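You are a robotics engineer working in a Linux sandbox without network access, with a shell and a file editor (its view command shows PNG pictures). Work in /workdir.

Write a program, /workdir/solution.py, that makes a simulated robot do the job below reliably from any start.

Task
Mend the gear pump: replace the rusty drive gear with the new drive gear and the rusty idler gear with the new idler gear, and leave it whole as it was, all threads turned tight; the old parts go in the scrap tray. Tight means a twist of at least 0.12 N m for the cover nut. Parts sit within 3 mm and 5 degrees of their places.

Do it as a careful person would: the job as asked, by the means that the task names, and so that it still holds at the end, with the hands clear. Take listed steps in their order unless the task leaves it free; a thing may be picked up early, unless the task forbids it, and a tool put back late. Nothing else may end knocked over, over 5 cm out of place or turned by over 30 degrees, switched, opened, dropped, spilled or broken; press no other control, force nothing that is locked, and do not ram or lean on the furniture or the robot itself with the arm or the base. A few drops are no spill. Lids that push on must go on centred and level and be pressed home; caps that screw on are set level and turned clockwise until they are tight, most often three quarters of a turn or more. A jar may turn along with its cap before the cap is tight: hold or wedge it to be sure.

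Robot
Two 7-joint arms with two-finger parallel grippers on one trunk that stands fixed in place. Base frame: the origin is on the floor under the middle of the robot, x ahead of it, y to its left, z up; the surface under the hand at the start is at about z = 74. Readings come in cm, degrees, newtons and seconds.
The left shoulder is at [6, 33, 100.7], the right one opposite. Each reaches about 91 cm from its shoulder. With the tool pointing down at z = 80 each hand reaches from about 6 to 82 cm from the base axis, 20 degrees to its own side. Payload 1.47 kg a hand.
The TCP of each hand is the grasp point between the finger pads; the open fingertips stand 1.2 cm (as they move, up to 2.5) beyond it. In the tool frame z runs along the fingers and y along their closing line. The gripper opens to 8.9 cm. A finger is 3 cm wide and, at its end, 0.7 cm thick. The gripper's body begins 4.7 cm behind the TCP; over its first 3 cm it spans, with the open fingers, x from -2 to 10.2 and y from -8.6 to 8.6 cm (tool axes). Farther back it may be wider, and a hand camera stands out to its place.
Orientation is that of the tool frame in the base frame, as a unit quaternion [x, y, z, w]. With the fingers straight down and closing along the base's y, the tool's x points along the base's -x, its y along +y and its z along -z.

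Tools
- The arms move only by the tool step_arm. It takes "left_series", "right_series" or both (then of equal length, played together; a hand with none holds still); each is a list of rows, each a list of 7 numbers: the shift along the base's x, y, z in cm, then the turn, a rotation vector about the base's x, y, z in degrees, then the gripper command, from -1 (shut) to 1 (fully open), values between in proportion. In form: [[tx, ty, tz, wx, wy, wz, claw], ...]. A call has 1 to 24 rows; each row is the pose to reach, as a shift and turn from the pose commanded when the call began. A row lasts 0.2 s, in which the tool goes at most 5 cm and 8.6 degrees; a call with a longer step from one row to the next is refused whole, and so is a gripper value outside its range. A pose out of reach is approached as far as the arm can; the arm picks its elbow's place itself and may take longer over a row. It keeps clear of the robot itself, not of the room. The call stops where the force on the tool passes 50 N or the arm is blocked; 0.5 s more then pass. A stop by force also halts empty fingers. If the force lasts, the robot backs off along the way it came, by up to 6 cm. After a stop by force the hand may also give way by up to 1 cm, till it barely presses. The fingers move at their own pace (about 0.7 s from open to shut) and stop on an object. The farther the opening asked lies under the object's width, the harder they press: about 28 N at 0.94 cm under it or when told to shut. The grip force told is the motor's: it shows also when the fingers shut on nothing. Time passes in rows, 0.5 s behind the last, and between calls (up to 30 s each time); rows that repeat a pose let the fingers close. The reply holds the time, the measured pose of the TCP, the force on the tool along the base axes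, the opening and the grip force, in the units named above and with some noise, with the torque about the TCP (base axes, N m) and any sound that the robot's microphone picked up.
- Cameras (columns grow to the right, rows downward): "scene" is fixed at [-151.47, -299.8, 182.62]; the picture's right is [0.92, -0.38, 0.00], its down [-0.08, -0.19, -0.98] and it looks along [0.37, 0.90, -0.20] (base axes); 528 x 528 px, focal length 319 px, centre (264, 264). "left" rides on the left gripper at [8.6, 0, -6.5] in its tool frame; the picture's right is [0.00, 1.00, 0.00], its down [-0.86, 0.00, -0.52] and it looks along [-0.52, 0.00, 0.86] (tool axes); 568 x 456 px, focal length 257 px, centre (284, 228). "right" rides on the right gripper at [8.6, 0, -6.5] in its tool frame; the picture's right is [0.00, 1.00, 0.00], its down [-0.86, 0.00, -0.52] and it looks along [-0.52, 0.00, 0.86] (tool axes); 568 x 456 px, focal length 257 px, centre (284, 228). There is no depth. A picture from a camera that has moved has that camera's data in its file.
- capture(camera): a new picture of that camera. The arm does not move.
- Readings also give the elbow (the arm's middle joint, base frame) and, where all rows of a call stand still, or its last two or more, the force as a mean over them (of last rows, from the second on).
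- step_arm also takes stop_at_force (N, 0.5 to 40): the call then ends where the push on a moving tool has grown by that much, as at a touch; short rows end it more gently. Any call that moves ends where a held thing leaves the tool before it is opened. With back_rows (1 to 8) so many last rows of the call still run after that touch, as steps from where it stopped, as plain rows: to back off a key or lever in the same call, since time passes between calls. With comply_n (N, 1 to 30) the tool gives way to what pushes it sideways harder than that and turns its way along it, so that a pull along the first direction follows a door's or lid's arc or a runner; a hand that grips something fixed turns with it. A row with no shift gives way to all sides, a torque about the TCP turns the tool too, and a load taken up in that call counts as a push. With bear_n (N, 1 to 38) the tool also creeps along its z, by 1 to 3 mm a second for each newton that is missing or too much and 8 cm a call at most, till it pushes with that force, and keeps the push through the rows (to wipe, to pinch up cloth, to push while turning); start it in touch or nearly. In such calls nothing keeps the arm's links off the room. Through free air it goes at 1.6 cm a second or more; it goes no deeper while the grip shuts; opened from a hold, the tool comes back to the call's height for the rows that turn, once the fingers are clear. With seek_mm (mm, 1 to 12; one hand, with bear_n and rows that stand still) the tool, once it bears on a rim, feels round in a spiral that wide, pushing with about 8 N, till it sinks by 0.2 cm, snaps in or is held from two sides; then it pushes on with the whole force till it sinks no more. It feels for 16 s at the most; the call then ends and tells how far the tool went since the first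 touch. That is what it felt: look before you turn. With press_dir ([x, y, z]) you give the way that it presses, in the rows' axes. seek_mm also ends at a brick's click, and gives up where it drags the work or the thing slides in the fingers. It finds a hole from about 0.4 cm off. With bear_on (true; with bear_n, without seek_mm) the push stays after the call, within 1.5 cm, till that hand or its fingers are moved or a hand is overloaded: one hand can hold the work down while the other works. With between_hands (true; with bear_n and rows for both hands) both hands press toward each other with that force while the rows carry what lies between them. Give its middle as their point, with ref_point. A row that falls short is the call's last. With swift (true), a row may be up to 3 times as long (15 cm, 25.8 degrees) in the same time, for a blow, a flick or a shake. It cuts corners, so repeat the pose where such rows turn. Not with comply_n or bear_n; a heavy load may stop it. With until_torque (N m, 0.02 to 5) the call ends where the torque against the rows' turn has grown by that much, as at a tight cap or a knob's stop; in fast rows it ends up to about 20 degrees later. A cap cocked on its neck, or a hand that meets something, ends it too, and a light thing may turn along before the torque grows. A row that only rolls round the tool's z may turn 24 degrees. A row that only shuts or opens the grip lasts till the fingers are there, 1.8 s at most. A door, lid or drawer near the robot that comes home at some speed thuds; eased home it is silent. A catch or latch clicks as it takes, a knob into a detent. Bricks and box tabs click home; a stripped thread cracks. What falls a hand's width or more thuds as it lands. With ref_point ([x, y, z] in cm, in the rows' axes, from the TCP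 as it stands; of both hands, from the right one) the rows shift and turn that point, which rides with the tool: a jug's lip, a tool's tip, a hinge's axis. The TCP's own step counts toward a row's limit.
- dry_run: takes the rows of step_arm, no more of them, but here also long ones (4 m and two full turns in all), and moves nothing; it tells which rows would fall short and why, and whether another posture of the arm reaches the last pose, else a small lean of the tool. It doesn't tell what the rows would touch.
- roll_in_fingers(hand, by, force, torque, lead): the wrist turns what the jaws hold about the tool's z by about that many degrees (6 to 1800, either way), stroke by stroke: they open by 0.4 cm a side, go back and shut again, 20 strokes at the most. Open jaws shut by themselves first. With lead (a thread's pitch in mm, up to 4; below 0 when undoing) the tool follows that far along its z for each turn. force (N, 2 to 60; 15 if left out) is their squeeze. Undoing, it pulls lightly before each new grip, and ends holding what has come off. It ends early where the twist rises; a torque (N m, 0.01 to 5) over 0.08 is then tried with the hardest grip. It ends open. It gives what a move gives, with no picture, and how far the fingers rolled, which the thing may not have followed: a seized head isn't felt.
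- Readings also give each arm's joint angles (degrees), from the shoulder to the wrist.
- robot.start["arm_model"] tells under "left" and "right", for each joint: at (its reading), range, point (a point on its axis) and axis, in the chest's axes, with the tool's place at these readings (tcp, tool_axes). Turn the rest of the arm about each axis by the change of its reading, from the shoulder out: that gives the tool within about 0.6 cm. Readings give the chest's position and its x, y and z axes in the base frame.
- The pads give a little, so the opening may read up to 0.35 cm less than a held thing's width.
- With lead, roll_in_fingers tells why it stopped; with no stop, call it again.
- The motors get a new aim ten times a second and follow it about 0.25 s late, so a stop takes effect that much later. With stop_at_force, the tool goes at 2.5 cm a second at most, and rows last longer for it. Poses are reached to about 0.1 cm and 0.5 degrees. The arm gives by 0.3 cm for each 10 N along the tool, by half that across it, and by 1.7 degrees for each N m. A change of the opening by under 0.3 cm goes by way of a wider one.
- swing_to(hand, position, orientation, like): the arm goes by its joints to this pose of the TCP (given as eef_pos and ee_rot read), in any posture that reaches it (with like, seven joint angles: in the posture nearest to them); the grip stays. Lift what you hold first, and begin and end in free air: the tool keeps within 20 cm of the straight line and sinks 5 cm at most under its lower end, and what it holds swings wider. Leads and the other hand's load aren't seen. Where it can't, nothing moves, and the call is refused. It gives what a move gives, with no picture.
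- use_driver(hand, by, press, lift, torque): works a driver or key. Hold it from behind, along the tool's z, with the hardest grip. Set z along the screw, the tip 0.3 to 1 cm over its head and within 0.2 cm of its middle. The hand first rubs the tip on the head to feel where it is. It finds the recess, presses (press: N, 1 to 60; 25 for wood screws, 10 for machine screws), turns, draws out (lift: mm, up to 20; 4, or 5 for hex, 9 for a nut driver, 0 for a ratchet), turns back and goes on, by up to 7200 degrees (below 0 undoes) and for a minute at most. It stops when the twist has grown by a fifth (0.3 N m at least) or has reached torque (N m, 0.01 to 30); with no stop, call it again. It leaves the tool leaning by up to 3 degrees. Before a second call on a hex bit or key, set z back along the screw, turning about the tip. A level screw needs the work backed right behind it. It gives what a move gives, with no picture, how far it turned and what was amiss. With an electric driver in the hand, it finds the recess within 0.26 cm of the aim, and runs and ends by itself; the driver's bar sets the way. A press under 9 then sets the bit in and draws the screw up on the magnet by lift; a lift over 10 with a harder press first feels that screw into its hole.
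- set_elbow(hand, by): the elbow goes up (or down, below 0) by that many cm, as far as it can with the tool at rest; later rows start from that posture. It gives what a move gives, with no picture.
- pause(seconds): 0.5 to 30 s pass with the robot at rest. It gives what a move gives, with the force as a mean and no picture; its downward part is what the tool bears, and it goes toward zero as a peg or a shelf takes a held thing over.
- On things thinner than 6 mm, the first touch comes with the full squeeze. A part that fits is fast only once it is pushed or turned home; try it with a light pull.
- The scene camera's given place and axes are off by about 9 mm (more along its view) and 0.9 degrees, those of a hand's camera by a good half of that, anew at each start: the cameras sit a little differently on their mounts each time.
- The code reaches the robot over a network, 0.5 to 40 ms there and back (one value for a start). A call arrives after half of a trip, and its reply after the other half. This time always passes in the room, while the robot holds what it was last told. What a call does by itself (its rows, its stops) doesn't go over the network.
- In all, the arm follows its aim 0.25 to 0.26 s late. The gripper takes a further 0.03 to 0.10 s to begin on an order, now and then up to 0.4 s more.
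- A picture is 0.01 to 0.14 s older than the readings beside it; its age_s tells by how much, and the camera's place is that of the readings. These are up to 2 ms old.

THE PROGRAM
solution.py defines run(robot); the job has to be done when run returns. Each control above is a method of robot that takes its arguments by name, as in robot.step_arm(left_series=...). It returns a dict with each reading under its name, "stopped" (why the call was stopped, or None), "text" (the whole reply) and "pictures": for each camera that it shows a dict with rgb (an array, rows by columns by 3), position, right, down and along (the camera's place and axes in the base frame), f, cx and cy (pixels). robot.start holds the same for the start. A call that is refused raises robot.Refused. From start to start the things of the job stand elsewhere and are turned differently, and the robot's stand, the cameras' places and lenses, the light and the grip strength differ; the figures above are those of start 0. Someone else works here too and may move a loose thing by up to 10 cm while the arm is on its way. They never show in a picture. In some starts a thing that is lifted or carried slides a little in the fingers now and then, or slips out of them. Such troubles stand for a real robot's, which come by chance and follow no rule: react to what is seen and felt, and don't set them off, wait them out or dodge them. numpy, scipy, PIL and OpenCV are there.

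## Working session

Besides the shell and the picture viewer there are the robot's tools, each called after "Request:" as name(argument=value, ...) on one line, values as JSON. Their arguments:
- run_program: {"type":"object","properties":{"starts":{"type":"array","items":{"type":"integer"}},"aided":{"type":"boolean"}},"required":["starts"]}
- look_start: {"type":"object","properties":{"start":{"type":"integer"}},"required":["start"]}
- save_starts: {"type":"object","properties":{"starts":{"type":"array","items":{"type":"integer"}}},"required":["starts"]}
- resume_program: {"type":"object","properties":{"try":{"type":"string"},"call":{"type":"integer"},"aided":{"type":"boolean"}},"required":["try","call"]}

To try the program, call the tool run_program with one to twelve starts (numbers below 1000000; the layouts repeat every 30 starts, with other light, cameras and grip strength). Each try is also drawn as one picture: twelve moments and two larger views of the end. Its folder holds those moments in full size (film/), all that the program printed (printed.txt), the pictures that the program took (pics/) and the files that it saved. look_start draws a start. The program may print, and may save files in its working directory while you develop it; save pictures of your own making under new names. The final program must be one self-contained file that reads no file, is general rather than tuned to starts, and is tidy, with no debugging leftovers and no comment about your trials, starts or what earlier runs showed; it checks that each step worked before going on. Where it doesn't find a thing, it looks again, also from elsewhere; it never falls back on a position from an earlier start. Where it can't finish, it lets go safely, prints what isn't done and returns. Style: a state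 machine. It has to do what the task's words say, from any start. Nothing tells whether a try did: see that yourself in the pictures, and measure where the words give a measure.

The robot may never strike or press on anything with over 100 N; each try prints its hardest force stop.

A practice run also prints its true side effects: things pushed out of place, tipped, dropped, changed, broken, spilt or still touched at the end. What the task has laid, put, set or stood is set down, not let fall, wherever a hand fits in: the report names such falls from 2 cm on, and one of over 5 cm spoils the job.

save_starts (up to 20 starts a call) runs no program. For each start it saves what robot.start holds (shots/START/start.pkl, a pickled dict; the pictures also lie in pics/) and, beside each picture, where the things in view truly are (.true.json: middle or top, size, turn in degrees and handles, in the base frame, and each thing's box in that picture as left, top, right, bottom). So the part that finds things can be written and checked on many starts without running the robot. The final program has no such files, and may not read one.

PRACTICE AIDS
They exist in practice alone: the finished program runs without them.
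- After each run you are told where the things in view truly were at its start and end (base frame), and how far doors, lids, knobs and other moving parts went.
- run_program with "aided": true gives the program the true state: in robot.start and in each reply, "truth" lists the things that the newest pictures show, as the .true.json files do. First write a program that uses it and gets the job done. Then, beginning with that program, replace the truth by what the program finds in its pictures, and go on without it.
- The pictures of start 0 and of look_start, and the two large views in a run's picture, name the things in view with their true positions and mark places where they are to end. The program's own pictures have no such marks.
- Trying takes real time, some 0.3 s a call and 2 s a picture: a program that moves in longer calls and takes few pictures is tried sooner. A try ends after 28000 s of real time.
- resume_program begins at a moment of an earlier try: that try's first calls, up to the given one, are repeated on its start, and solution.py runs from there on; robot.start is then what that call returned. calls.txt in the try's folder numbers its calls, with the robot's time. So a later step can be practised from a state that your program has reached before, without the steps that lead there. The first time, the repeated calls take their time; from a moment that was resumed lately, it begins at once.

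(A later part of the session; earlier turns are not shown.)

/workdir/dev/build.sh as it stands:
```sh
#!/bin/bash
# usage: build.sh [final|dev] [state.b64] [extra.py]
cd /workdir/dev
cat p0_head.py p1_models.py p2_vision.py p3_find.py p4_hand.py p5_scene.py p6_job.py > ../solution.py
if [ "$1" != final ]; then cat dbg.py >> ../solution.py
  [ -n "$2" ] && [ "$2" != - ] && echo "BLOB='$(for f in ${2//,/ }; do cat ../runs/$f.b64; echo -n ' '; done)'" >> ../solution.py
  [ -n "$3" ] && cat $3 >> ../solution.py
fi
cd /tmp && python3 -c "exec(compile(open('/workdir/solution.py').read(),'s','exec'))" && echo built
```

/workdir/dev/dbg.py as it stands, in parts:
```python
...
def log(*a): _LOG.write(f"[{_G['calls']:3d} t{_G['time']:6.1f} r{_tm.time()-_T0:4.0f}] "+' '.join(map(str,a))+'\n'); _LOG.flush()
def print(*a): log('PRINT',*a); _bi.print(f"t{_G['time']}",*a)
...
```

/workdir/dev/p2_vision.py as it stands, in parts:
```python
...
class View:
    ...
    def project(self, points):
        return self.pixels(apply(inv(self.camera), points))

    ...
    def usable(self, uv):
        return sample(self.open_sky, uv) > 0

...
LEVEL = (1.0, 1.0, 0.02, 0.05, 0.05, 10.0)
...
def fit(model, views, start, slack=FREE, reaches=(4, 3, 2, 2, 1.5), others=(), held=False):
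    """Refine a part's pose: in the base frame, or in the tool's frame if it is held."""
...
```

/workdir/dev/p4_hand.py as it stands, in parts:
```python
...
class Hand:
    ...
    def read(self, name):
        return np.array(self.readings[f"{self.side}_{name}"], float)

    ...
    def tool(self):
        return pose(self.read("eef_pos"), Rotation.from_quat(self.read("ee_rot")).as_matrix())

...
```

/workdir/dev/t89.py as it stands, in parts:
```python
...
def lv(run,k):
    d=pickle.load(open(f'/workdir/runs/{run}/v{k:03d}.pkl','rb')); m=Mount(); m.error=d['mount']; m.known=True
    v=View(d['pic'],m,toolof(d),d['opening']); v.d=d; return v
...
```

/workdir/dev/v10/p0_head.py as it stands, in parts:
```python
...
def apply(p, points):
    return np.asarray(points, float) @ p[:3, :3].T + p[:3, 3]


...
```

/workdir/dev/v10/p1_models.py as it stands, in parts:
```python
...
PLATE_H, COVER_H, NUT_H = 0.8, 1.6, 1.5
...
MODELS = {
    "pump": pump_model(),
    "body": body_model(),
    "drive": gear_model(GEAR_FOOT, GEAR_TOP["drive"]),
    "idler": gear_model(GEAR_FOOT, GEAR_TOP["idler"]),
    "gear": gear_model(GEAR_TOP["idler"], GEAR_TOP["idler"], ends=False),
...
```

```bash
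cd /workdir/dev; grep -v dry ../runs/040_start144/log.txt | grep -n -E "STATE|PRINT|FIND_FLAT|FIND_COCKED|PLACE|GRIP|REFIT wear|left the tool" | grep -A70 "pick_up wear plate" | cut -c1-250 | head -130
```

```text
142:[154 t 296.9 r 437] STATE pick_up wear plate rss 342
144:[156 t 299.9 r 440]   GRIP left width 5.6 mounts True lean in part 0 twist,lean -57.0 0.0 gaps 0.55
149:[160 t 306.7 r 450] STATE set_aside wear plate rss 342
152:[164 t 310.3 r 458]   REFIT wear plate held score 0.64 change [-0.   -0.04  0.05] [-0.1  0.6 -0.1] mid [60.61 38.17 88.05] y60.0 t0.5 TRUE  0.0s
153:[164 t 310.3 r 458]   PLACE [60.5  38.   74.15] tilt 0 twist,lean -35.0 0.0 cam 0.0
158:[168 t 320.1 r 474] STATE pick_up rusty drive gear rss 348
160:[170 t 323.4 r 477]   GRIP left width 1.4 mounts True lean in part 0 twist,lean -58.0 0.0 gaps 0.53
165:[174 t 330.2 r 484] STATE scrap rusty drive gear rss 348
170:[179 t 336.0 r 492]   PLACE [ 39.9 -25.1  77.1] tilt 58 twist,lean -0.0 58.0 cam 0.8
178:[185 t 347.2 r 504] STATE pick_up rusty idler gear rss 358
180:[187 t 351.5 r 509]   GRIP left width 1.4 mounts True lean in part 0 twist,lean 5.0 0.0 gaps 0.33
185:[191 t 359.6 r 516] STATE scrap rusty idler gear rss 358
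190:[196 t 365.9 r 526]   PLACE [ 41.48 -19.47  77.11] tilt 58 twist,lean -4.0 58.0 cam 0.8
198:[202 t 377.0 r 540] STATE pick_up new drive gear rss 371
200:[204 t 380.2 r 543]   GRIP left width 1.4 mounts True lean in part 0 twist,lean -1.0 0.0 gaps 0.53
207:[210 t 387.3 r 550] STATE mount new drive gear rss 371
211:[214 t 391.1 r 556]   PLACE [50.99  5.35 79.65] tilt 0 twist,lean 2.0 0.0 cam -0.0
218:[220 t 403.0 r 571] STATE pick_up new idler gear rss 371
220:[222 t 405.4 r 573]   GRIP left width 1.4 mounts True lean in part 0 twist,lean 1.0 0.0 gaps 0.33
227:[228 t 412.6 r 581] STATE mount new idler gear rss 371
231:[232 t 415.4 r 585]   PLACE [51.    1.75 79.65] tilt 0 twist,lean -10.0 0.0 cam -0.0
238:[238 t 426.1 r 600] STATE pick_up wear plate rss 371
240:[240 t 429.4 r 602]   GRIP left width 5.6 mounts True lean in part 0 twist,lean -35.0 0.0 gaps 0.5
242:[242 t 430.5 r 604]   REFIT wear plate  score 0.52 change [ 0.02 -0.03 -0.01] [-0.  -0.  -0.7] mid [60.55 38.02 74.53] y59.2 t0.1 TRUE  0.1s
247:[246 t 436.6 r 611] STATE mount wear plate rss 375
248:[248 t 439.2 r 615]    step_ l n11  [52.77 10.23 90.11] F [-2.0, -4.7, -0.6] T [0.42, -0.21, 0.02] op 0.0 20.0 j [17, 13, 10, 112, -2, 55, -52] stopped in row 11 (left hand): the held thing left the tool; the commanded pose is now the measured on
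249:[249 t 440.2 r 616] PRINT In mount: the wear plate slipped out of the fingers
250:[249 t 440.2 r 616] STATE recover wear plate rss 375
252:[250 t 441.6 r 617] STATE hunt wear plate rss 375
259:[262 t 450.6 r 631]   FIND_FLAT [57.5  12.18 74.63] [-4.4 12.4 38.9] 0.65 TRUE  1.9s
262:[262 t 450.6 r 631] STATE pick_up wear plate rss 375
264:[264 t 455.4 r 634]   GRIP left width 5.6 mounts True lean in part 0 twist,lean -29.0 13.0 gaps 0.08
266:[266 t 456.4 r 636]   REFIT wear plate  score 0.56 change [-0.07  0.07 -0.  ] [-0.   0.  -0.1] mid [57.5  12.31 75.02] y38.9 t12.9 TRUE  0.1s
271:[270 t 462.1 r 642] STATE mount wear plate rss 375
272:[272 t 463.3 r 644]    step_ l n8  [58.97 11.69 88.34] F [1.2, -0.2, 3.1] T [0.04, -0.04, 0.0] op 0.0 22.0 j [17, 28, 1, 92, 12, 66, -38] stopped in row 4 (left hand): the held thing left the tool; the commanded pose is now the measured one
273:[273 t 464.3 r 645] PRINT In mount: the wear plate slipped out of the fingers
274:[273 t 464.3 r 645] STATE recover wear plate rss 375
277:[275 t 466.2 r 647] STATE hunt wear plate rss 375
284:[287 t 476.7 r 662]   FIND_FLAT [57.16 11.79 74.71] [-2.6 13.9 23.9] 0.61 TRUE  2.1s
285:[287 t 476.7 r 663]   REFIT wear plate seated score 0.38 change [ 0.   -0.03 -0.73] [ 0.1 -0.  -1.1] mid [51.    3.52 80.32] y-1.1 t0.1 TRUE  1.2s
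286:[287 t 476.7 r 670]   FIND_COCKED [50.83  3.43 80.51] [-0.7 14.9 -1. ] 0.28 TRUE  7.1s
289:[287 t 476.7 r 670] STATE pick_up wear plate rss 375
291:[289 t 490.5 r 680]   GRIP left width 5.6 mounts True lean in part 0 twist,lean -44.0 14.0 gaps 0.12
293:[291 t 491.5 r 682]   REFIT wear plate  score 0.55 change [-0.06  0.06 -0.01] [-0. -0. -0.] mid [57.19 11.89 75.09] y24.0 t14.0 TRUE  0.1s
298:[295 t 497.5 r 688] STATE mount wear plate rss 375
299:[297 t 499.3 r 690]    step_ l n7  [54.69  7.56 91.24] F [-1.8, -2.8, 0.7] T [0.29, -0.09, 0.02] op 0.0 20.8 j [24, 21, 2, 98, 6, 66, -54] stopped in row 7 (left hand): the held thing left the tool; the commanded pose is now the measured one
300:[298 t 500.3 r 691] PRINT In mount: the wear plate slipped out of the fingers
301:[298 t 500.3 r 691] STATE recover wear plate rss 375
303:[299 t 501.8 r 692] STATE hunt wear plate rss 375
310:[311 t 510.0 r 704]   FIND_FLAT [64.4   3.74 74.09] [ 0. -0. 70.] 0.72 TRUE  1.7s
311:[311 t 510.0 r 705]   REFIT wear plate seated score 0.50 change [-0.03 -0.05 -0.85] [ 0.2 -0.2 -0.3] mid [50.96  3.5  80.19] y-0.2 t0.3 TRUE  1.1s
312:[311 t 510.0 r 712]   FIND_COCKED [51.17  3.67 80.34] [ 4.2 -9.8 -1.8] 0.33 TRUE  6.1s
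315:[311 t 510.0 r 712] STATE pick_up wear plate rss 375
319:[316 t 528.8 r 726]   GRIP right width 5.6 mounts True lean in part 0 twist,lean 128.0 0.0 gaps 0.45
321:[318 t 529.9 r 728]   REFIT wear plate  score 0.44 change [-0.   -0.15 -0.01] [-0.   0.  -0.6] mid [64.4   3.59 74.49] y69.4 t0.0 TRUE  0.1s
326:[322 t 536.9 r 735] STATE mount wear plate rss 375
329:[326 t 540.2 r 742]   REFIT wear plate held score 0.61 change [-0.06 -0.04  0.09] [ 0.   0.2 -0.1] mid [50.75  3.49 87.83] y0.3 t0.1 TRUE  0.0s
330:[326 t 540.2 r 742]   PLACE [50.99  3.55 80.65] tilt 0 twist,lean 51.0 0.0 cam 0.0
338:[333 t 551.9 r 762]   REFIT wear plate seated score 0.65 change [-0.04 -0.02 -0.18] [ 0.1  0.  -0.4] mid [50.95  3.53 80.87] y-0.4 t0.1 TRUE  0.5s
339:[333 t 551.9 r 762] STATE pick_up pump cover rss 375
342:[337 t 559.1 r 767]   GRIP left width 5.6 mounts True lean in part 0 twist,lean -26.0 0.0 gaps 0.48
349:[343 t 566.0 r 775] STATE mount pump cover rss 375
353:[347 t 569.9 r 781]   PLACE [50.99  3.55 81.45] tilt 0 twist,lean -57.0 0.0 cam 0.0
362:[354 t 581.2 r 801] STATE pick_up cover nut rss 375
364:[356 t 583.4 r 803]   GRIP left width 1.7 mounts True lean in part 0 twist,lean -46.0 0.0 gaps 0.39
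371:[362 t 590.2 r 810] STATE mount cover nut rss 375
375:[366 t 593.0 r 815]   PLACE [50.99  9.35 83.05] tilt 0 twist,lean -32.0 0.0 cam 0.0
380:[370 t 598.6 r 821] STATE tighten cover nut rss 375
383:[373 t 601.7 r 824]   GRIP left width 1.7 mounts True lean in part 0 twist,lean 148.0 0.0 gaps 0.75
412:[401 t 677.1 r 938] STATE pick_up cover nut rss 375
414:[403 t 679.4 r 940]   GRIP left width 1.7 mounts True lean in part 0 twist,lean 44.0 0.0 gaps 0.4
417:[405 t 680.4 r 943] PRINT In pick_up: the cover nut is not where it was
418:[405 t 680.4 r 943] STATE recover cover nut rss 375
420:[406 t 681.5 r 944] STATE hunt cover nut rss 375
439:[430 t 701.8 r 971] STATE pick_up cover nut rss 375
441:[432 t 705.3 r 974]   GRIP left width 1.7 mounts True lean in part 0 twist,lean 61.0 0.0 gaps 0.39
448:[438 t 712.4 r 983] STATE mount cover nut rss 375
452:[442 t 716.6 r 992]   PLACE [51.   -2.25 83.05] tilt 0 twist,lean 38.0 0.0 cam 0.0
457:[446 t 722.1 r1000] STATE tighten cover nut rss 375
460:[449 t 724.2 r1002]   GRIP left width 1.7 mounts True lean in part 0 twist,lean 99.0 0.0 gaps 0.75
487:[475 t 797.6 r1116] STATE finish  rss 375
488:[475 t 797.6 r1116] STATE recover  rss 375
490:[477 t 801.7 r1120] PRINT The pump is mended.
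```

```bash
cd /workdir/dev; ./build.sh dev
```

```text
built
```

Request:
run_program(starts=[145,5009,148,149,150,151,152,153])

```text
start 145: the program ran to its end; ended at 703 s after 371 calls; force stops 0; side effects: none; picture: runs/045_start145/film.png
truly, at the start (base frame, cm): new drive gear middle [50.6, -25.3, 78.7], turned 6.0 degrees; new idler gear middle [62.0, 5.9, 77.4], turned 10.0 degrees; wear plate middle [51.0, 3.5, 80.9], turned -90.0 degrees; pump cover middle [51.0, 3.5, 82.4], turned -90.0 degrees; cover nut middle [51.0, 9.3, 83.7], turned -90.0 degrees; cover nut middle [51.0, -2.3, 83.7], turned -90.0 degrees; rusty drive gear middle [51.0, 5.3, 80.3], turned -90.0 degrees; scrap top [40.0, -22.5, 74.4], turned -90.0 degrees; scrap tray middle [40.0, -22.5, 75.7], turned -90.0 degrees
truly, at the end (base frame, cm): new drive gear middle [51.0, 5.3, 80.3], turned 31.0 degrees; wear plate middle [51.0, 3.5, 80.9], turned -90.0 degrees; pump cover middle [51.0, 3.6, 82.4], turned -90.0 degrees; cover nut middle [51.0, 9.3, 83.7], turned 13.0 degrees; cover nut middle [51.0, -2.3, 83.7], turned 16.0 degrees; rusty drive gear middle [40.4, -18.9, 76.4], turned 120.0 degrees; rusty idler gear middle [40.5, -27.0, 76.4], turned -63.0 degrees; scrap top [40.0, -22.5, 74.4], turned -90.0 degrees; scrap tray middle [40.0, -22.5, 75.7], turned -90.0 degrees
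t703.1 The pump is mended.

start 5009: the program ran to its end; ended at 874 s after 497 calls; force stops 0; side effects: none; picture: runs/045_start5009/film.png
truly, at the start (base frame, cm): new drive gear middle [51.9, -6.7, 78.7], turned -3.0 degrees; new idler gear middle [64.9, 6.3, 77.4], turned -45.0 degrees; wear plate middle [51.0, 8.5, 80.9], turned -90.0 degrees; pump cover middle [51.0, 8.5, 82.4], turned -90.0 degrees; cover nut middle [51.0, 14.3, 83.7], turned -90.0 degrees; cover nut middle [51.0, 2.7, 83.7], turned -90.0 degrees; rusty drive gear middle [51.0, 10.3, 80.3], turned -90.0 degrees; scrap top [40.0, -17.5, 74.4], turned -90.0 degrees; scrap tray middle [40.0, -17.5, 75.7], turned -90.0 degrees
truly, at the end (base frame, cm): new drive gear middle [51.0, 10.3, 80.3], turned -1.0 degrees; wear plate middle [51.0, 8.5, 80.9], turned 90.0 degrees; pump cover middle [51.0, 8.5, 82.4], turned -90.0 degrees; cover nut middle [51.0, 14.3, 83.7], turned 12.0 degrees; cover nut middle [51.0, 2.7, 83.7], turned -105.0 degrees; rusty drive gear middle [41.1, -15.2, 76.5], turned 121.0 degrees; rusty idler gear middle [38.9, -22.0, 76.4], turned -98.0 degrees; scrap top [40.0, -17.5, 74.4], turned -90.0 degrees; scrap tray middle [40.0, -17.5, 75.7], turned -90.0 degrees
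t170.1 In set_aside: the cover nut slipped out of the fingers
t482.6 In mount: the wear plate slipped out of the fingers
t720.3 In mount: the cover nut slipped out of the fingers
t874.4 The pump is mended.

start 148: the program ran to its end; ended at 691 s after 374 calls; force stops 0; side effects: none; picture: runs/045_start148/film.png
truly, at the start (base frame, cm): new drive gear middle [45.1, -30.7, 76.5], turned -99.0 degrees; new idler gear middle [31.2, -5.9, 77.4], turned -63.0 degrees; wear plate middle [46.0, -1.5, 80.9], turned -90.0 degrees; pump cover middle [46.0, -1.5, 82.4], turned -90.0 degrees; cover nut middle [46.0, 4.3, 83.7], turned -90.0 degrees; cover nut middle [46.0, -7.3, 83.7], turned -90.0 degrees; rusty drive gear middle [46.0, 0.3, 80.3], turned -90.0 degrees; scrap top [34.6, -27.4, 74.4], turned -91.0 degrees; leaflet middle [66.9, -10.5, 87.3], turned -84.0 degrees; scrap tray middle [34.6, -27.4, 75.7], turned -91.0 degrees
truly, at the end (base frame, cm): new drive gear middle [46.0, 0.3, 80.3], turned -179.0 degrees; wear plate middle [46.0, -1.5, 80.9], turned -90.0 degrees; pump cover middle [46.0, -1.5, 82.4], turned -90.0 degrees; cover nut middle [46.0, 4.3, 83.7], turned -4.0 degrees; cover nut middle [46.0, -7.3, 83.7], turned 30.0 degrees; rusty drive gear middle [31.5, -30.3, 76.5], turned -150.0 degrees; rusty idler gear middle [35.2, -23.3, 76.4], turned -98.0 degrees; scrap top [34.6, -27.4, 74.4], turned -91.0 degrees; scrap tray middle [34.6, -27.4, 75.7], turned -91.0 degrees
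t691.0 The pump is mended.

start 149: the program ran to its end; ended at 733 s after 374 calls; force stops 0; side effects: none; picture: runs/045_start149/film.png
truly, at the start (base frame, cm): new drive gear middle [51.9, -6.7, 78.7], turned -3.0 degrees; new idler gear middle [64.9, 6.3, 77.4], turned -45.0 degrees; wear plate middle [51.0, 8.5, 80.9], turned -90.0 degrees; pump cover middle [51.0, 8.5, 82.4], turned -90.0 degrees; cover nut middle [51.0, 14.3, 83.7], turned -90.0 degrees; cover nut middle [51.0, 2.7, 83.7], turned -90.0 degrees; rusty drive gear middle [51.0, 10.3, 80.3], turned -90.0 degrees; scrap top [40.0, -17.5, 74.4], turned -90.0 degrees; scrap tray middle [40.0, -17.5, 75.7], turned -90.0 degrees
truly, at the end (base frame, cm): new drive gear middle [51.0, 10.4, 80.3], turned 1.0 degrees; wear plate middle [51.0, 8.5, 80.9], turned -90.0 degrees; pump cover middle [51.0, 8.6, 82.4], turned -90.0 degrees; cover nut middle [51.0, 14.3, 83.7], turned 16.0 degrees; cover nut middle [51.0, 2.7, 83.7], turned 45.0 degrees; rusty drive gear middle [39.5, -19.5, 76.5], turned 30.0 degrees; rusty idler gear middle [41.1, -14.3, 76.5], turned -152.0 degrees; scrap top [40.0, -17.5, 74.4], turned -90.0 degrees; scrap tray middle [40.0, -17.5, 75.7], turned -90.0 degrees
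t732.5 The pump is mended.

start 150: the program ran to its end; ended at 733 s after 402 calls; force stops 0; side effects: none; picture: runs/045_start150/film.png
truly, at the start (base frame, cm): new drive gear middle [67.2, -10.0, 78.7], turned 68.0 degrees; new idler gear middle [64.3, 8.7, 77.4], turned -139.0 degrees; wear plate middle [51.0, 3.5, 80.9], turned -90.0 degrees; pump cover middle [51.0, 3.5, 82.4], turned -90.0 degrees; cover nut middle [51.0, 9.3, 83.7], turned -90.0 degrees; cover nut middle [51.0, -2.3, 83.7], turned -90.0 degrees; rusty drive gear middle [51.0, 5.3, 80.3], turned -90.0 degrees; scrap top [40.0, -22.5, 74.4], turned -90.0 degrees; scrap tray middle [40.0, -22.5, 75.7], turned -90.0 degrees; leaflet middle [81.7, 2.3, 87.3], turned -89.0 degrees
truly, at the end (base frame, cm): new drive gear middle [51.0, 5.3, 80.3], turned 89.0 degrees; wear plate middle [51.0, 3.5, 80.9], turned -90.0 degrees; pump cover middle [51.0, 3.6, 82.4], turned -90.0 degrees; cover nut middle [51.0, 9.3, 83.7], turned -75.0 degrees; cover nut middle [51.0, -2.3, 83.7], turned -73.0 degrees; rusty drive gear middle [39.6, -24.2, 76.5], turned 118.0 degrees; rusty idler gear middle [41.2, -19.2, 76.4], turned -146.0 degrees; scrap top [40.0, -22.5, 74.4], turned -90.0 degrees; scrap tray middle [40.0, -22.5, 75.7], turned -90.0 degrees
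t609.7 In pick_up: the fingers shut to 0.0 cm on the cover nut, not to 1.7
t733.0 The pump is mended.

start 151: the program ran to its end; ended at 748 s after 396 calls; force stops 0; side effects: none; picture: runs/045_start151/film.png
truly, at the start (base frame, cm): new drive gear middle [75.1, 26.7, 78.7], turned -117.0 degrees; new idler gear middle [59.2, 1.0, 76.5], turned -1.0 degrees; wear plate middle [61.0, 18.5, 80.9], turned -90.0 degrees; pump cover middle [61.0, 18.5, 82.4], turned -90.0 degrees; cover nut middle [61.0, 24.3, 83.7], turned -90.0 degrees; cover nut middle [61.0, 12.7, 83.7], turned -90.0 degrees; rusty drive gear middle [61.0, 20.3, 80.3], turned -90.0 degrees; scrap top [49.7, -7.5, 74.4], turned -88.0 degrees; scrap tray middle [49.7, -7.5, 75.7], turned -88.0 degrees
truly, at the end (base frame, cm): new drive gear middle [61.0, 20.3, 80.3], turned -120.0 degrees; wear plate middle [61.0, 18.5, 80.9], turned -90.0 degrees; pump cover middle [61.0, 18.5, 82.4], turned -90.0 degrees; cover nut middle [61.0, 24.3, 83.7], turned -37.0 degrees; cover nut middle [61.0, 12.7, 83.7], turned 13.0 degrees; rusty drive gear middle [51.9, -2.5, 76.4], turned 54.0 degrees; rusty idler gear middle [50.4, -11.7, 76.4], turned -67.0 degrees; scrap top [49.6, -7.5, 74.4], turned -88.0 degrees; turning holder middle [54.3, -78.2, 78.3], turned -90.0 degrees
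t747.5 The pump is mended.

start 152: the program ran to its end; ended at 748 s after 430 calls; force stops 0; side effects: none; picture: runs/045_start152/film.png
truly, at the start (base frame, cm): new drive gear middle [61.3, -18.1, 78.7], turned -24.0 degrees; new idler gear middle [44.0, -12.0, 76.4], turned 63.0 degrees; wear plate middle [46.0, 8.5, 80.9], turned -90.0 degrees; pump cover middle [46.0, 8.5, 82.4], turned -90.0 degrees; cover nut middle [46.0, 14.3, 83.7], turned -90.0 degrees; cover nut middle [46.0, 2.7, 83.7], turned -90.0 degrees; rusty drive gear middle [46.0, 10.3, 80.3], turned -90.0 degrees; scrap top [34.5, -17.5, 74.4], turned -88.0 degrees; scrap tray middle [34.5, -17.5, 75.7], turned -88.0 degrees
truly, at the end (base frame, cm): new drive gear middle [46.0, 10.3, 80.3], turned -1.0 degrees; wear plate middle [46.0, 8.6, 80.9], turned -90.0 degrees; pump cover middle [46.0, 8.5, 82.4], turned -90.0 degrees; cover nut middle [46.0, 14.3, 83.7], turned 12.0 degrees; cover nut middle [46.0, 2.7, 83.7], turned 45.0 degrees; rusty drive gear middle [35.1, -19.2, 76.5], turned 147.0 degrees; rusty idler gear middle [34.2, -13.1, 76.5], turned 88.0 degrees; scrap top [34.5, -17.5, 74.4], turned -88.0 degrees; scrap tray middle [34.5, -17.5, 75.7], turned -88.0 degrees
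t541.7 In pick_up: the fingers shut to 0.0 cm on the cover nut, not to 1.7
t748.1 The pump is mended.

start 153: the program ran to its end; ended at 764 s after 435 calls; force stops 0; side effects: none; picture: runs/045_start153/film.png
truly, at the start (base frame, cm): new drive gear middle [60.1, 7.6, 78.7], turned 64.0 degrees; new idler gear middle [39.7, 11.7, 77.4], turned 115.0 degrees; wear plate middle [51.0, 8.5, 80.9], turned -90.0 degrees; pump cover middle [51.0, 8.5, 82.4], turned -90.0 degrees; cover nut middle [51.0, 14.3, 83.7], turned -90.0 degrees; cover nut middle [51.0, 2.7, 83.7], turned -90.0 degrees; rusty drive gear middle [51.0, 10.3, 80.3], turned -90.0 degrees; scrap top [40.0, -17.5, 74.4], turned -90.0 degrees; scrap tray middle [40.0, -17.5, 75.7], turned -90.0 degrees; leaflet middle [80.2, 7.2, 87.3], turned -96.0 degrees
truly, at the end (base frame, cm): new drive gear middle [51.0, 10.3, 80.3], turned 58.0 degrees; wear plate middle [51.0, 8.5, 80.9], turned -90.0 degrees; pump cover middle [51.0, 8.5, 82.4], turned -90.0 degrees; cover nut middle [51.0, 14.3, 83.7], turned 11.0 degrees; cover nut middle [51.0, 2.7, 83.7], turned -16.0 degrees; rusty drive gear middle [40.9, -15.1, 76.4], turned -146.0 degrees; rusty idler gear middle [40.2, -21.8, 76.4], turned -103.0 degrees; scrap top [40.0, -17.5, 74.4], turned -90.0 degrees; scrap tray middle [40.0, -17.5, 75.7], turned -90.0 degrees
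t172.8 In set_aside: the cover nut slipped out of the fingers
t630.0 In mount: the cover nut slipped out of the fingers
t763.8 The pump is mended.
```

```bash
cd /workdir/dev; mkdir -p v11; cp p?_*.py v11/; grep -v dry ../runs/045_start5009/log.txt | awk '/STATE pick_up wear plate/{n++} n>=2' | head -60 | cut -c1-250; python3 - <<'E'
import glob,re
n=0;d=0
for run in sorted(glob.glob('/workdir/runs/0[2-4]*_start*')):
    try: L=open(run+'/log.txt').read()
    except: continue
    if 'INJECT' in L or 'STATE find_pump' not in L or 'STATE finish' not in L: continue
    n+=1
    s=re.findall(r'PRINT In (\w+): the (.*?) slipped',L)
    if s: print(run[-14:],s)
print(n)
E
```

```text
[258 t 467.1 r 639] STATE pick_up wear plate rss 342
[260 t 470.9 r 641]    step_ l n10  [60.54 40.97 81.66] F [1.1, 0.6, 0.2] T [0.0, -0.01, -0.06] op 8.89 0.0 j [-1, 26, -8, 108, 5, 46, -72] 
[260 t 470.9 r 641]   GRIP left width 5.6 mounts True lean in part 0 twist,lean -68.0 0.0 gaps 0.5
[262 t 472.0 r 643]   LOOK 37 left aim-tool [-0.02 -0.03  0.24  0.21 -0.17  0.16]
[262 t 472.0 r 643]   REFIT wear plate  score 0.57 change [ 0.05 -0.05 -0.01] [-0.  -0.  -0.3] mid [60.57 40.9  74.45] y29.7 t0.1 TRUE  0.1s
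[263 t 473.6 r 644]    step_ l n1  [60.48 40.97 80.64] F [-0.2, -0.5, 0.4] T [0.0, 0.04, 0.03] op 7.08 0.0 j [-1, 27, -8, 108, 5, 45, -72] 
[264 t 476.2 r 646]    step_ l n10 {'stop_at_force': 6} [60.55 40.99 76.49] F [0.3, 0.2, -0.3] T [0.0, -0.01, 0.01] op 7.08 0.0 j [0, 32, -9, 109, 8, 40, -74] 
[265 t 477.3 r 648]    step_ l n2  [60.53 40.98 76.5 ] F [-0.04, -0.1, 0.06] T [-0.06, 0.06, 0.01] op 5.58 28.4 j [0, 32, -9, 109, 8, 40, -74] 
[266 t 478.2 r 649]    step_ l n2 {'stop_at_force': 15} [60.58 40.95 77.33] F [-0.4, 0.0, -3.7] T [-0.02, -0.01, -0.01] op 5.58 28.1 j [0, 31, -9, 109, 7, 41, -73] 
[266 t 478.2 r 649] STATE mount wear plate rss 342
[268 t 481.6 r 655]    step_ l n11  [51.06  9.02 90.29] F [0.1, 0.0, 0.2] T [0.02, 0.0, 0.01] op 0.0 21.1 j [21, 12, 7, 114, -2, 55, -61] stopped in row 11 (left hand): the held thing left the tool; the commanded pose is now the measured one
[269 t 482.6 r 656] PRINT In mount: the wear plate slipped out of the fingers
[269 t 482.6 r 656] STATE recover wear plate rss 342
[270 t 484.0 r 657]    step_ l n2  [51.06  9.03 90.25] F [0.0, 0.15, -0.11] T [0.04, -0.02, -0.01] op 3.19 0.1 j [21, 12, 7, 114, -2, 55, -61] 
[270 t 484.0 r 657] STATE hunt wear plate rss 342
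[272 t 485.4 r 658]    step_ l n4  [53.48 16.66 93.98] F [-0.1, -0.4, 0.8] T [0.01, 0.02, -0.01] op 8.88 0.0 j [17, 8, 2, 112, 0, 60, -45] 
[274 t 486.4 r 660]   LOOK 38 left aim-tool [-0.06 -0.12  0.13 -0.06 -0.1   0.01]
[276 t 488.4 r 662]    step_ l n7  [53.37 16.59 94.04] F [0.5, -0.1, 0.4] T [0.01, 0.03, -0.04] op 8.88 0.1 j [23, 8, -4, 112, 1, 60, 75] 
[278 t 489.5 r 663]   LOOK 39 left aim-tool [ 0.04 -0.    0.03 -0.1  -0.05 -0.15]
[280 t 492.5 r 666]    step_ l n12  [50.15 17.65 93.63] F [0.2, -0.1, 0.1] T [0.03, -0.03, 0.0] op 8.88 0.1 j [18, -8, 2, 136, 0, 37, -135] 
[282 t 493.5 r 667]   LOOK 40 left aim-tool [ 0.07  0.04  0.02 -0.06  0.15 -0.  ]
[282 t 493.5 r 672]   FIND_COCKED [67.63 18.95 78.14] [ -36.3   -2.5 -173.3] 0.20 TRUE  3.0s
[282 t 493.5 r 672]   FIND_FLAT [67.63 18.95 78.14] [ -36.3   -2.5 -173.3] 0.20 TRUE  4.7s
[282 t 493.5 r 674]   REFIT wear plate seated score 0.39 change [-0.01 -0.03 -0.72] [ 0.1  0.  -1.2] mid [50.99  8.49 80.23] y-1.1 t0.1 TRUE  1.0s
[282 t 493.5 r 680]   FIND_COCKED [50.87  8.4  80.35] [-0.6 12.2 -0.6] 0.38 TRUE  6.2s
[282 t 493.5 r 680]   EXAMINE [53.41 16.59 74.06] 4.0 False [('wear plate', 'lost')]
[284 t 513.0 r 697]    step_ l n7  [32.95 11.04 89.48] F [-0.5, -0.1, 0.8] T [-0.01, 0.03, 0.01] op 8.88 0.0 j [22, -19, 17, 148, 7, 50, -80] 
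[286 t 514.0 r 698]   LOOK 41 left aim-tool [ 0.    0.06  0.01  0.03  0.16 -0.26]
[288 t 516.1 r 700]    step_ l n7  [32.99 11.13 89.45] F [0.7, -0.1, -0.2] T [0.0, -0.02, -0.01] op 8.88 0.0 j [4, -22, 34, 148, 15, 52, 33] 
[290 t 517.1 r 701]   LOOK 42 left aim-tool [ 0.01 -0.03  0.11  0.01 -0.23  0.07]
[292 t 518.7 r 703]    step_ l n5  [32.95 11.15 89.45] F [0.1, -0.1, -1.3] T [0.01, -0.03, 0.01] op 8.88 0.1 j [-11, -27, 49, 147, 25, 55, 115] 
[293 t 519.9 r 704]    set_e l n0 {'by': 15} [32.95 11.15 89.44] F [0.2, -0.1, -0.2] T [-0.03, 0.01, 0.01] op 8.88 0.1 j [14, -20, 24, 148, 11, 51, 126] 
[295 t 520.9 r 705]   LOOK 43 left aim-tool [ 0.03 -0.03  0.07  0.17 -0.15 -0.  ]
[295 t 520.9 r 707]   FIND_FLAT [32.94 11.15 73.98] [ 0.  -0.  88.2] 0.70 TRUE  1.6s
[295 t 520.9 r 707]   COLOUR_FITS wear plate True 0.0s
[295 t 520.9 r 707]   EXAMINE [32.98 11.1  74.03] 2.5 True [('wear plate', 'bench')]
[295 t 520.9 r 707] STATE pick_up wear plate rss 400
[297 t 526.2 r 711]    step_ l n15  [ 41.84  48.13 105.1 ] F [-0.3, 0.5, -0.9] T [0.01, 0.02, -0.02] op 8.88 0.0 j [11, -20, -29, 121, -10, 77, 9] 
[299 t 530.9 r 715]    step_ r n17  [32.41 10.93 82.02] F [0.6, -0.2, -0.3] T [0.02, -0.02, 0.01] op 8.87 0.0 j [25, 24, 36, 117, -20, 45, 75] 
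[299 t 530.9 r 715]   GRIP right width 5.6 mounts True lean in part 0 twist,lean -60.0 0.0 gaps 0.42
[301 t 531.9 r 716]   LOOK 44 right aim-tool [ 0.54  0.22 -0.19  0.02  0.23  0.08]
[301 t 531.9 r 716]   REFIT wear plate  score 0.61 change [ 0.01 -0.06 -0.01] [ 0.  -0.  -0.6] mid [32.95 11.09 74.36] y87.6 t0.0 TRUE  0.1s
[302 t 534.1 r 718]    step_ r n1  [32.55 10.94 80.91] F [-0.4, -1.1, 0.3] T [-0.01, 0.02, -0.04] op 7.07 0.2 j [26, 25, 35, 117, -21, 44, 76] 
[303 t 536.6 r 720]    step_ r n10 {'stop_at_force': 6} [32.61 10.99 76.29] F [-0.3, 0.4, -0.2] T [0.04, 0.02, 0.0] op 7.07 0.1 j [29, 31, 31, 117, -26, 38, 79] 
[304 t 538.0 r 722]    step_ r n2  [32.62 11.   76.35] F [0.09, 0.17, 0.45] T [0.03, -0.12, -0.08] op 5.6 28.2 j [29, 31, 31, 118, -26, 38, 79] 
[305 t 538.9 r 724]    step_ r n2 {'stop_at_force': 15} [32.62 11.08 77.34] F [0.6, -0.4, -3.8] T [0.0, -0.01, -0.01] op 5.6 27.4 j [28, 30, 32, 118, -24, 39, 78] 
[305 t 538.9 r 724] STATE mount wear plate rss 400
[307 t 541.7 r 729]    step_ r n11  [50.27  8.7  89.89] F [-0.5, -0.4, -4.7] T [-0.01, -0.04, -0.01] op 5.6 27.7 j [29, 32, 19, 87, -11, 64, 140] 
[309 t 542.7 r 731]   LOOK 45 right aim-tool [0.04 0.07 0.   0.08 0.08 0.16]
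[309 t 542.7 r 731]   REFIT wear plate held score 0.55 change [-0.04 -0.06  0.06] [-0.1  0.7 -0.3] mid [50.3   8.35 87.84] y0.4 t0.9 TRUE  0.0s
[309 t 542.7 r 731]   PLACE [51.    8.52 80.56] tilt 0 twist,lean -133.0 0.0 cam 0.0
[310 t 544.2 r 733]    step_ r n4 {'stop_at_force': 5} [51.37  8.86 88.42] F [0.1, 0.1, -3.7] T [-0.04, -0.01, 0.02] op 5.6 27.7 j [29, 34, 18, 85, -12, 63, 140] 
[311 t 545.8 r 736]    step_ r n21 {'stop_at_force': 4} [51.39  8.88 87.44] F [-0.4, -0.4, -2.4] T [0.03, 0.01, 0.03] op 5.6 28.1 j [29, 35, 18, 85, -12, 62, 140] stopped in row 5 (right hand): FORCE; lies on the row's line, as far along as the tool 
[312 t 553.6 r 751]    step_ r n2 {'bear_n': 6, 'seek_mm': 4, 'press_dir': [0, 0, -1]} [50.99  8.83 82.9 ] F [-0.35, -0.66, -0.75] T [0.0, 0.03, 0.0] op 5.6 28.1 j [30, 38, 16, 89, -13, 56, 141] stopped in row 2 (right hand): it sank and bears again,
[312 t 553.6 r 751]    TEXT time: 553.6 | left_eef_pos: [41.82, 48.12, 105.11] | left_ee_rot: [0.981, 0.196, 0.001, 0.001] | left_contact_force: [0.1, 0.2, -0.4] | left_mean force: [-0.01, -0.1, -0.01] | left_wrist_torque: [0.02, -0.03, -0.01] | left
[313 t 554.7 r 752]    step_ r n2  [50.99  8.83 82.9 ] F [0.15, -0.19, -0.08] T [0.0, 0.02, -0.02] op 7.05 0.0 j [30, 38, 16, 89, -13, 56, 141] 
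[314 t 555.6 r 753]    step_ r n2  [50.9   8.93 89.5 ] F [-0.5, 1.0, -1.3] T [-0.01, 0.0, 0.0] op 7.05 0.1 j [31, 33, 17, 85, -11, 64, 140] 
[316 t 556.7 r 754]   LOOK 46 right aim-tool [ 0.05 -0.08 -0.1   0.    0.   -0.  ]
[316 t 556.7 r 755]   REFIT wear plate seated score 0.62 change [ 0.07  0.01 -0.15] [-0.1  0.  -0.5] mid [51.07  8.52 80.8 ] y-0.4 t0.1 TRUE  0.4s
[316 t 556.7 r 755] STATE pick_up pump cover rss 400
s/026_start101 [('set_aside', 'cover nut'), ('set_aside', 'wear plate')]
s/026_start103 [('set_aside', 'wear plate')]
s/026_start104 [('set_aside', 'pump cover')]
s/038_start124 [('mount', 'wear plate')]
s/039_start132 [('set_aside', 'wear plate')]
s/039_start134 [('mount', 'wear plate')]
s/039_start136 [('pick_up', 'wear plate')]
s/040_start141 [('set_aside', 'cover nut'), ('set_aside', 'pump cover')]
s/040_start142 [('mount', 'new drive gear')]
s/040_start144 [('mount', 'wear plate'), ('mount', 'wear plate'), ('mount', 'wear plate')]
s/040_start146 [('set_aside', 'cover nut')]
s/040_start147 [('mount', 'new drive gear'), ('mount', 'cover nut'), ('mount', 'cover nut')]
s/045_start153 [('set_aside', 'cover nut'), ('mount', 'cover nut')]
/045_start5009 [('set_aside', 'cover nut'), ('mount', 'wear plate'), ('mount', 'cover nut')]
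43
```

```bash
cd /workdir/dev; cat > t98.py <<'E'
exec(open('/workdir/dev/t89.py').read().split("if __name__")[0])
import glob
def rect(v,P,z=PLATE_H,s=0.025):
    g=np.stack([*np.meshgrid(np.arange(-3.2,3.2,s),np.arange(7.5,-7.5,-s)),np.full((600,256),z)],-1)
    uv=v.project(apply(P,g)); im=cv2.remap(v.rgb,uv.astype(np.float32),None,cv2.INTER_CUBIC); im[~v.usable(uv)]=0; return im
def plate(v,held=False):
    w,P=[(w,p) for n,kd,w,p in v.d['parts'] if kd=='plate'][0]
    if w=='hand':
        P,_=fit(MODELS['plate'],[v],P,held=True); return v.tool@P
    return fit(MODELS['plate'],[v],P,LEVEL)[0]
if __name__=='__main__':
    run=sys.argv[1]; ims=[]
    for k in map(int,sys.argv[2:]):
        v=lv(run,k); ims.append(rect(v,plate(v)))
    ims=np.hstack(ims); g=ims.astype(np.float32)
    hp=np.clip(128+6*(g-cv2.GaussianBlur(g,(0,0),12)).mean(2),0,255).astype(np.uint8)
    cv2.imwrite('/tmp/fk/a.png',np.vstack([ims[...,::-1],cv2.cvtColor(hp,cv2.COLOR_GRAY2BGR)]))
E
grep -B1 "REFIT wear" ../runs/045_start5009/log.txt | grep -v "^--" | cut -c1-150; python3 t98.py 045_start5009 26 37 44 45 46
```

```text
[186 t 353.1 r 498]   LOOK 26 left aim-tool [-0.02 -0.11  0.48 -0.07 -0.04  0.  ]
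[186 t 353.1 r 498]   REFIT wear plate held score 0.67 change [-0.03  0.01  0.03] [ 0.1  0.4 -0.1] mid [60.49 41.13 87.45] y30.1 t0.3 TRUE  0.0s
[262 t 472.0 r 643]   LOOK 37 left aim-tool [-0.02 -0.03  0.24  0.21 -0.17  0.16]
[262 t 472.0 r 643]   REFIT wear plate  score 0.57 change [ 0.05 -0.05 -0.01] [-0.  -0.  -0.3] mid [60.57 40.9  74.45] y29.7 t0.1 TRUE  0.1s
[282 t 493.5 r 672]   FIND_FLAT [67.63 18.95 78.14] [ -36.3   -2.5 -173.3] 0.20 TRUE  4.7s
[282 t 493.5 r 674]   REFIT wear plate seated score 0.39 change [-0.01 -0.03 -0.72] [ 0.1  0.  -1.2] mid [50.99  8.49 80.23] y-1.1 t0.1 TRUE  1.0s
[301 t 531.9 r 716]   LOOK 44 right aim-tool [ 0.54  0.22 -0.19  0.02  0.23  0.08]
[301 t 531.9 r 716]   REFIT wear plate  score 0.61 change [ 0.01 -0.06 -0.01] [ 0.  -0.  -0.6] mid [32.95 11.09 74.36] y87.6 t0.0 TRUE  0.1s
[309 t 542.7 r 731]   LOOK 45 right aim-tool [0.04 0.07 0.   0.08 0.08 0.16]
[309 t 542.7 r 731]   REFIT wear plate held score 0.55 change [-0.04 -0.06  0.06] [-0.1  0.7 -0.3] mid [50.3   8.35 87.84] y0.4 t0.9 TRUE  0.0s
[316 t 556.7 r 754]   LOOK 46 right aim-tool [ 0.05 -0.08 -0.1   0.    0.   -0.  ]
[316 t 556.7 r 755]   REFIT wear plate seated score 0.62 change [ 0.07  0.01 -0.15] [-0.1  0.  -0.5] mid [51.07  8.52 80.8 ] y-0.4 t0.1 TRUE  0.4s
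```

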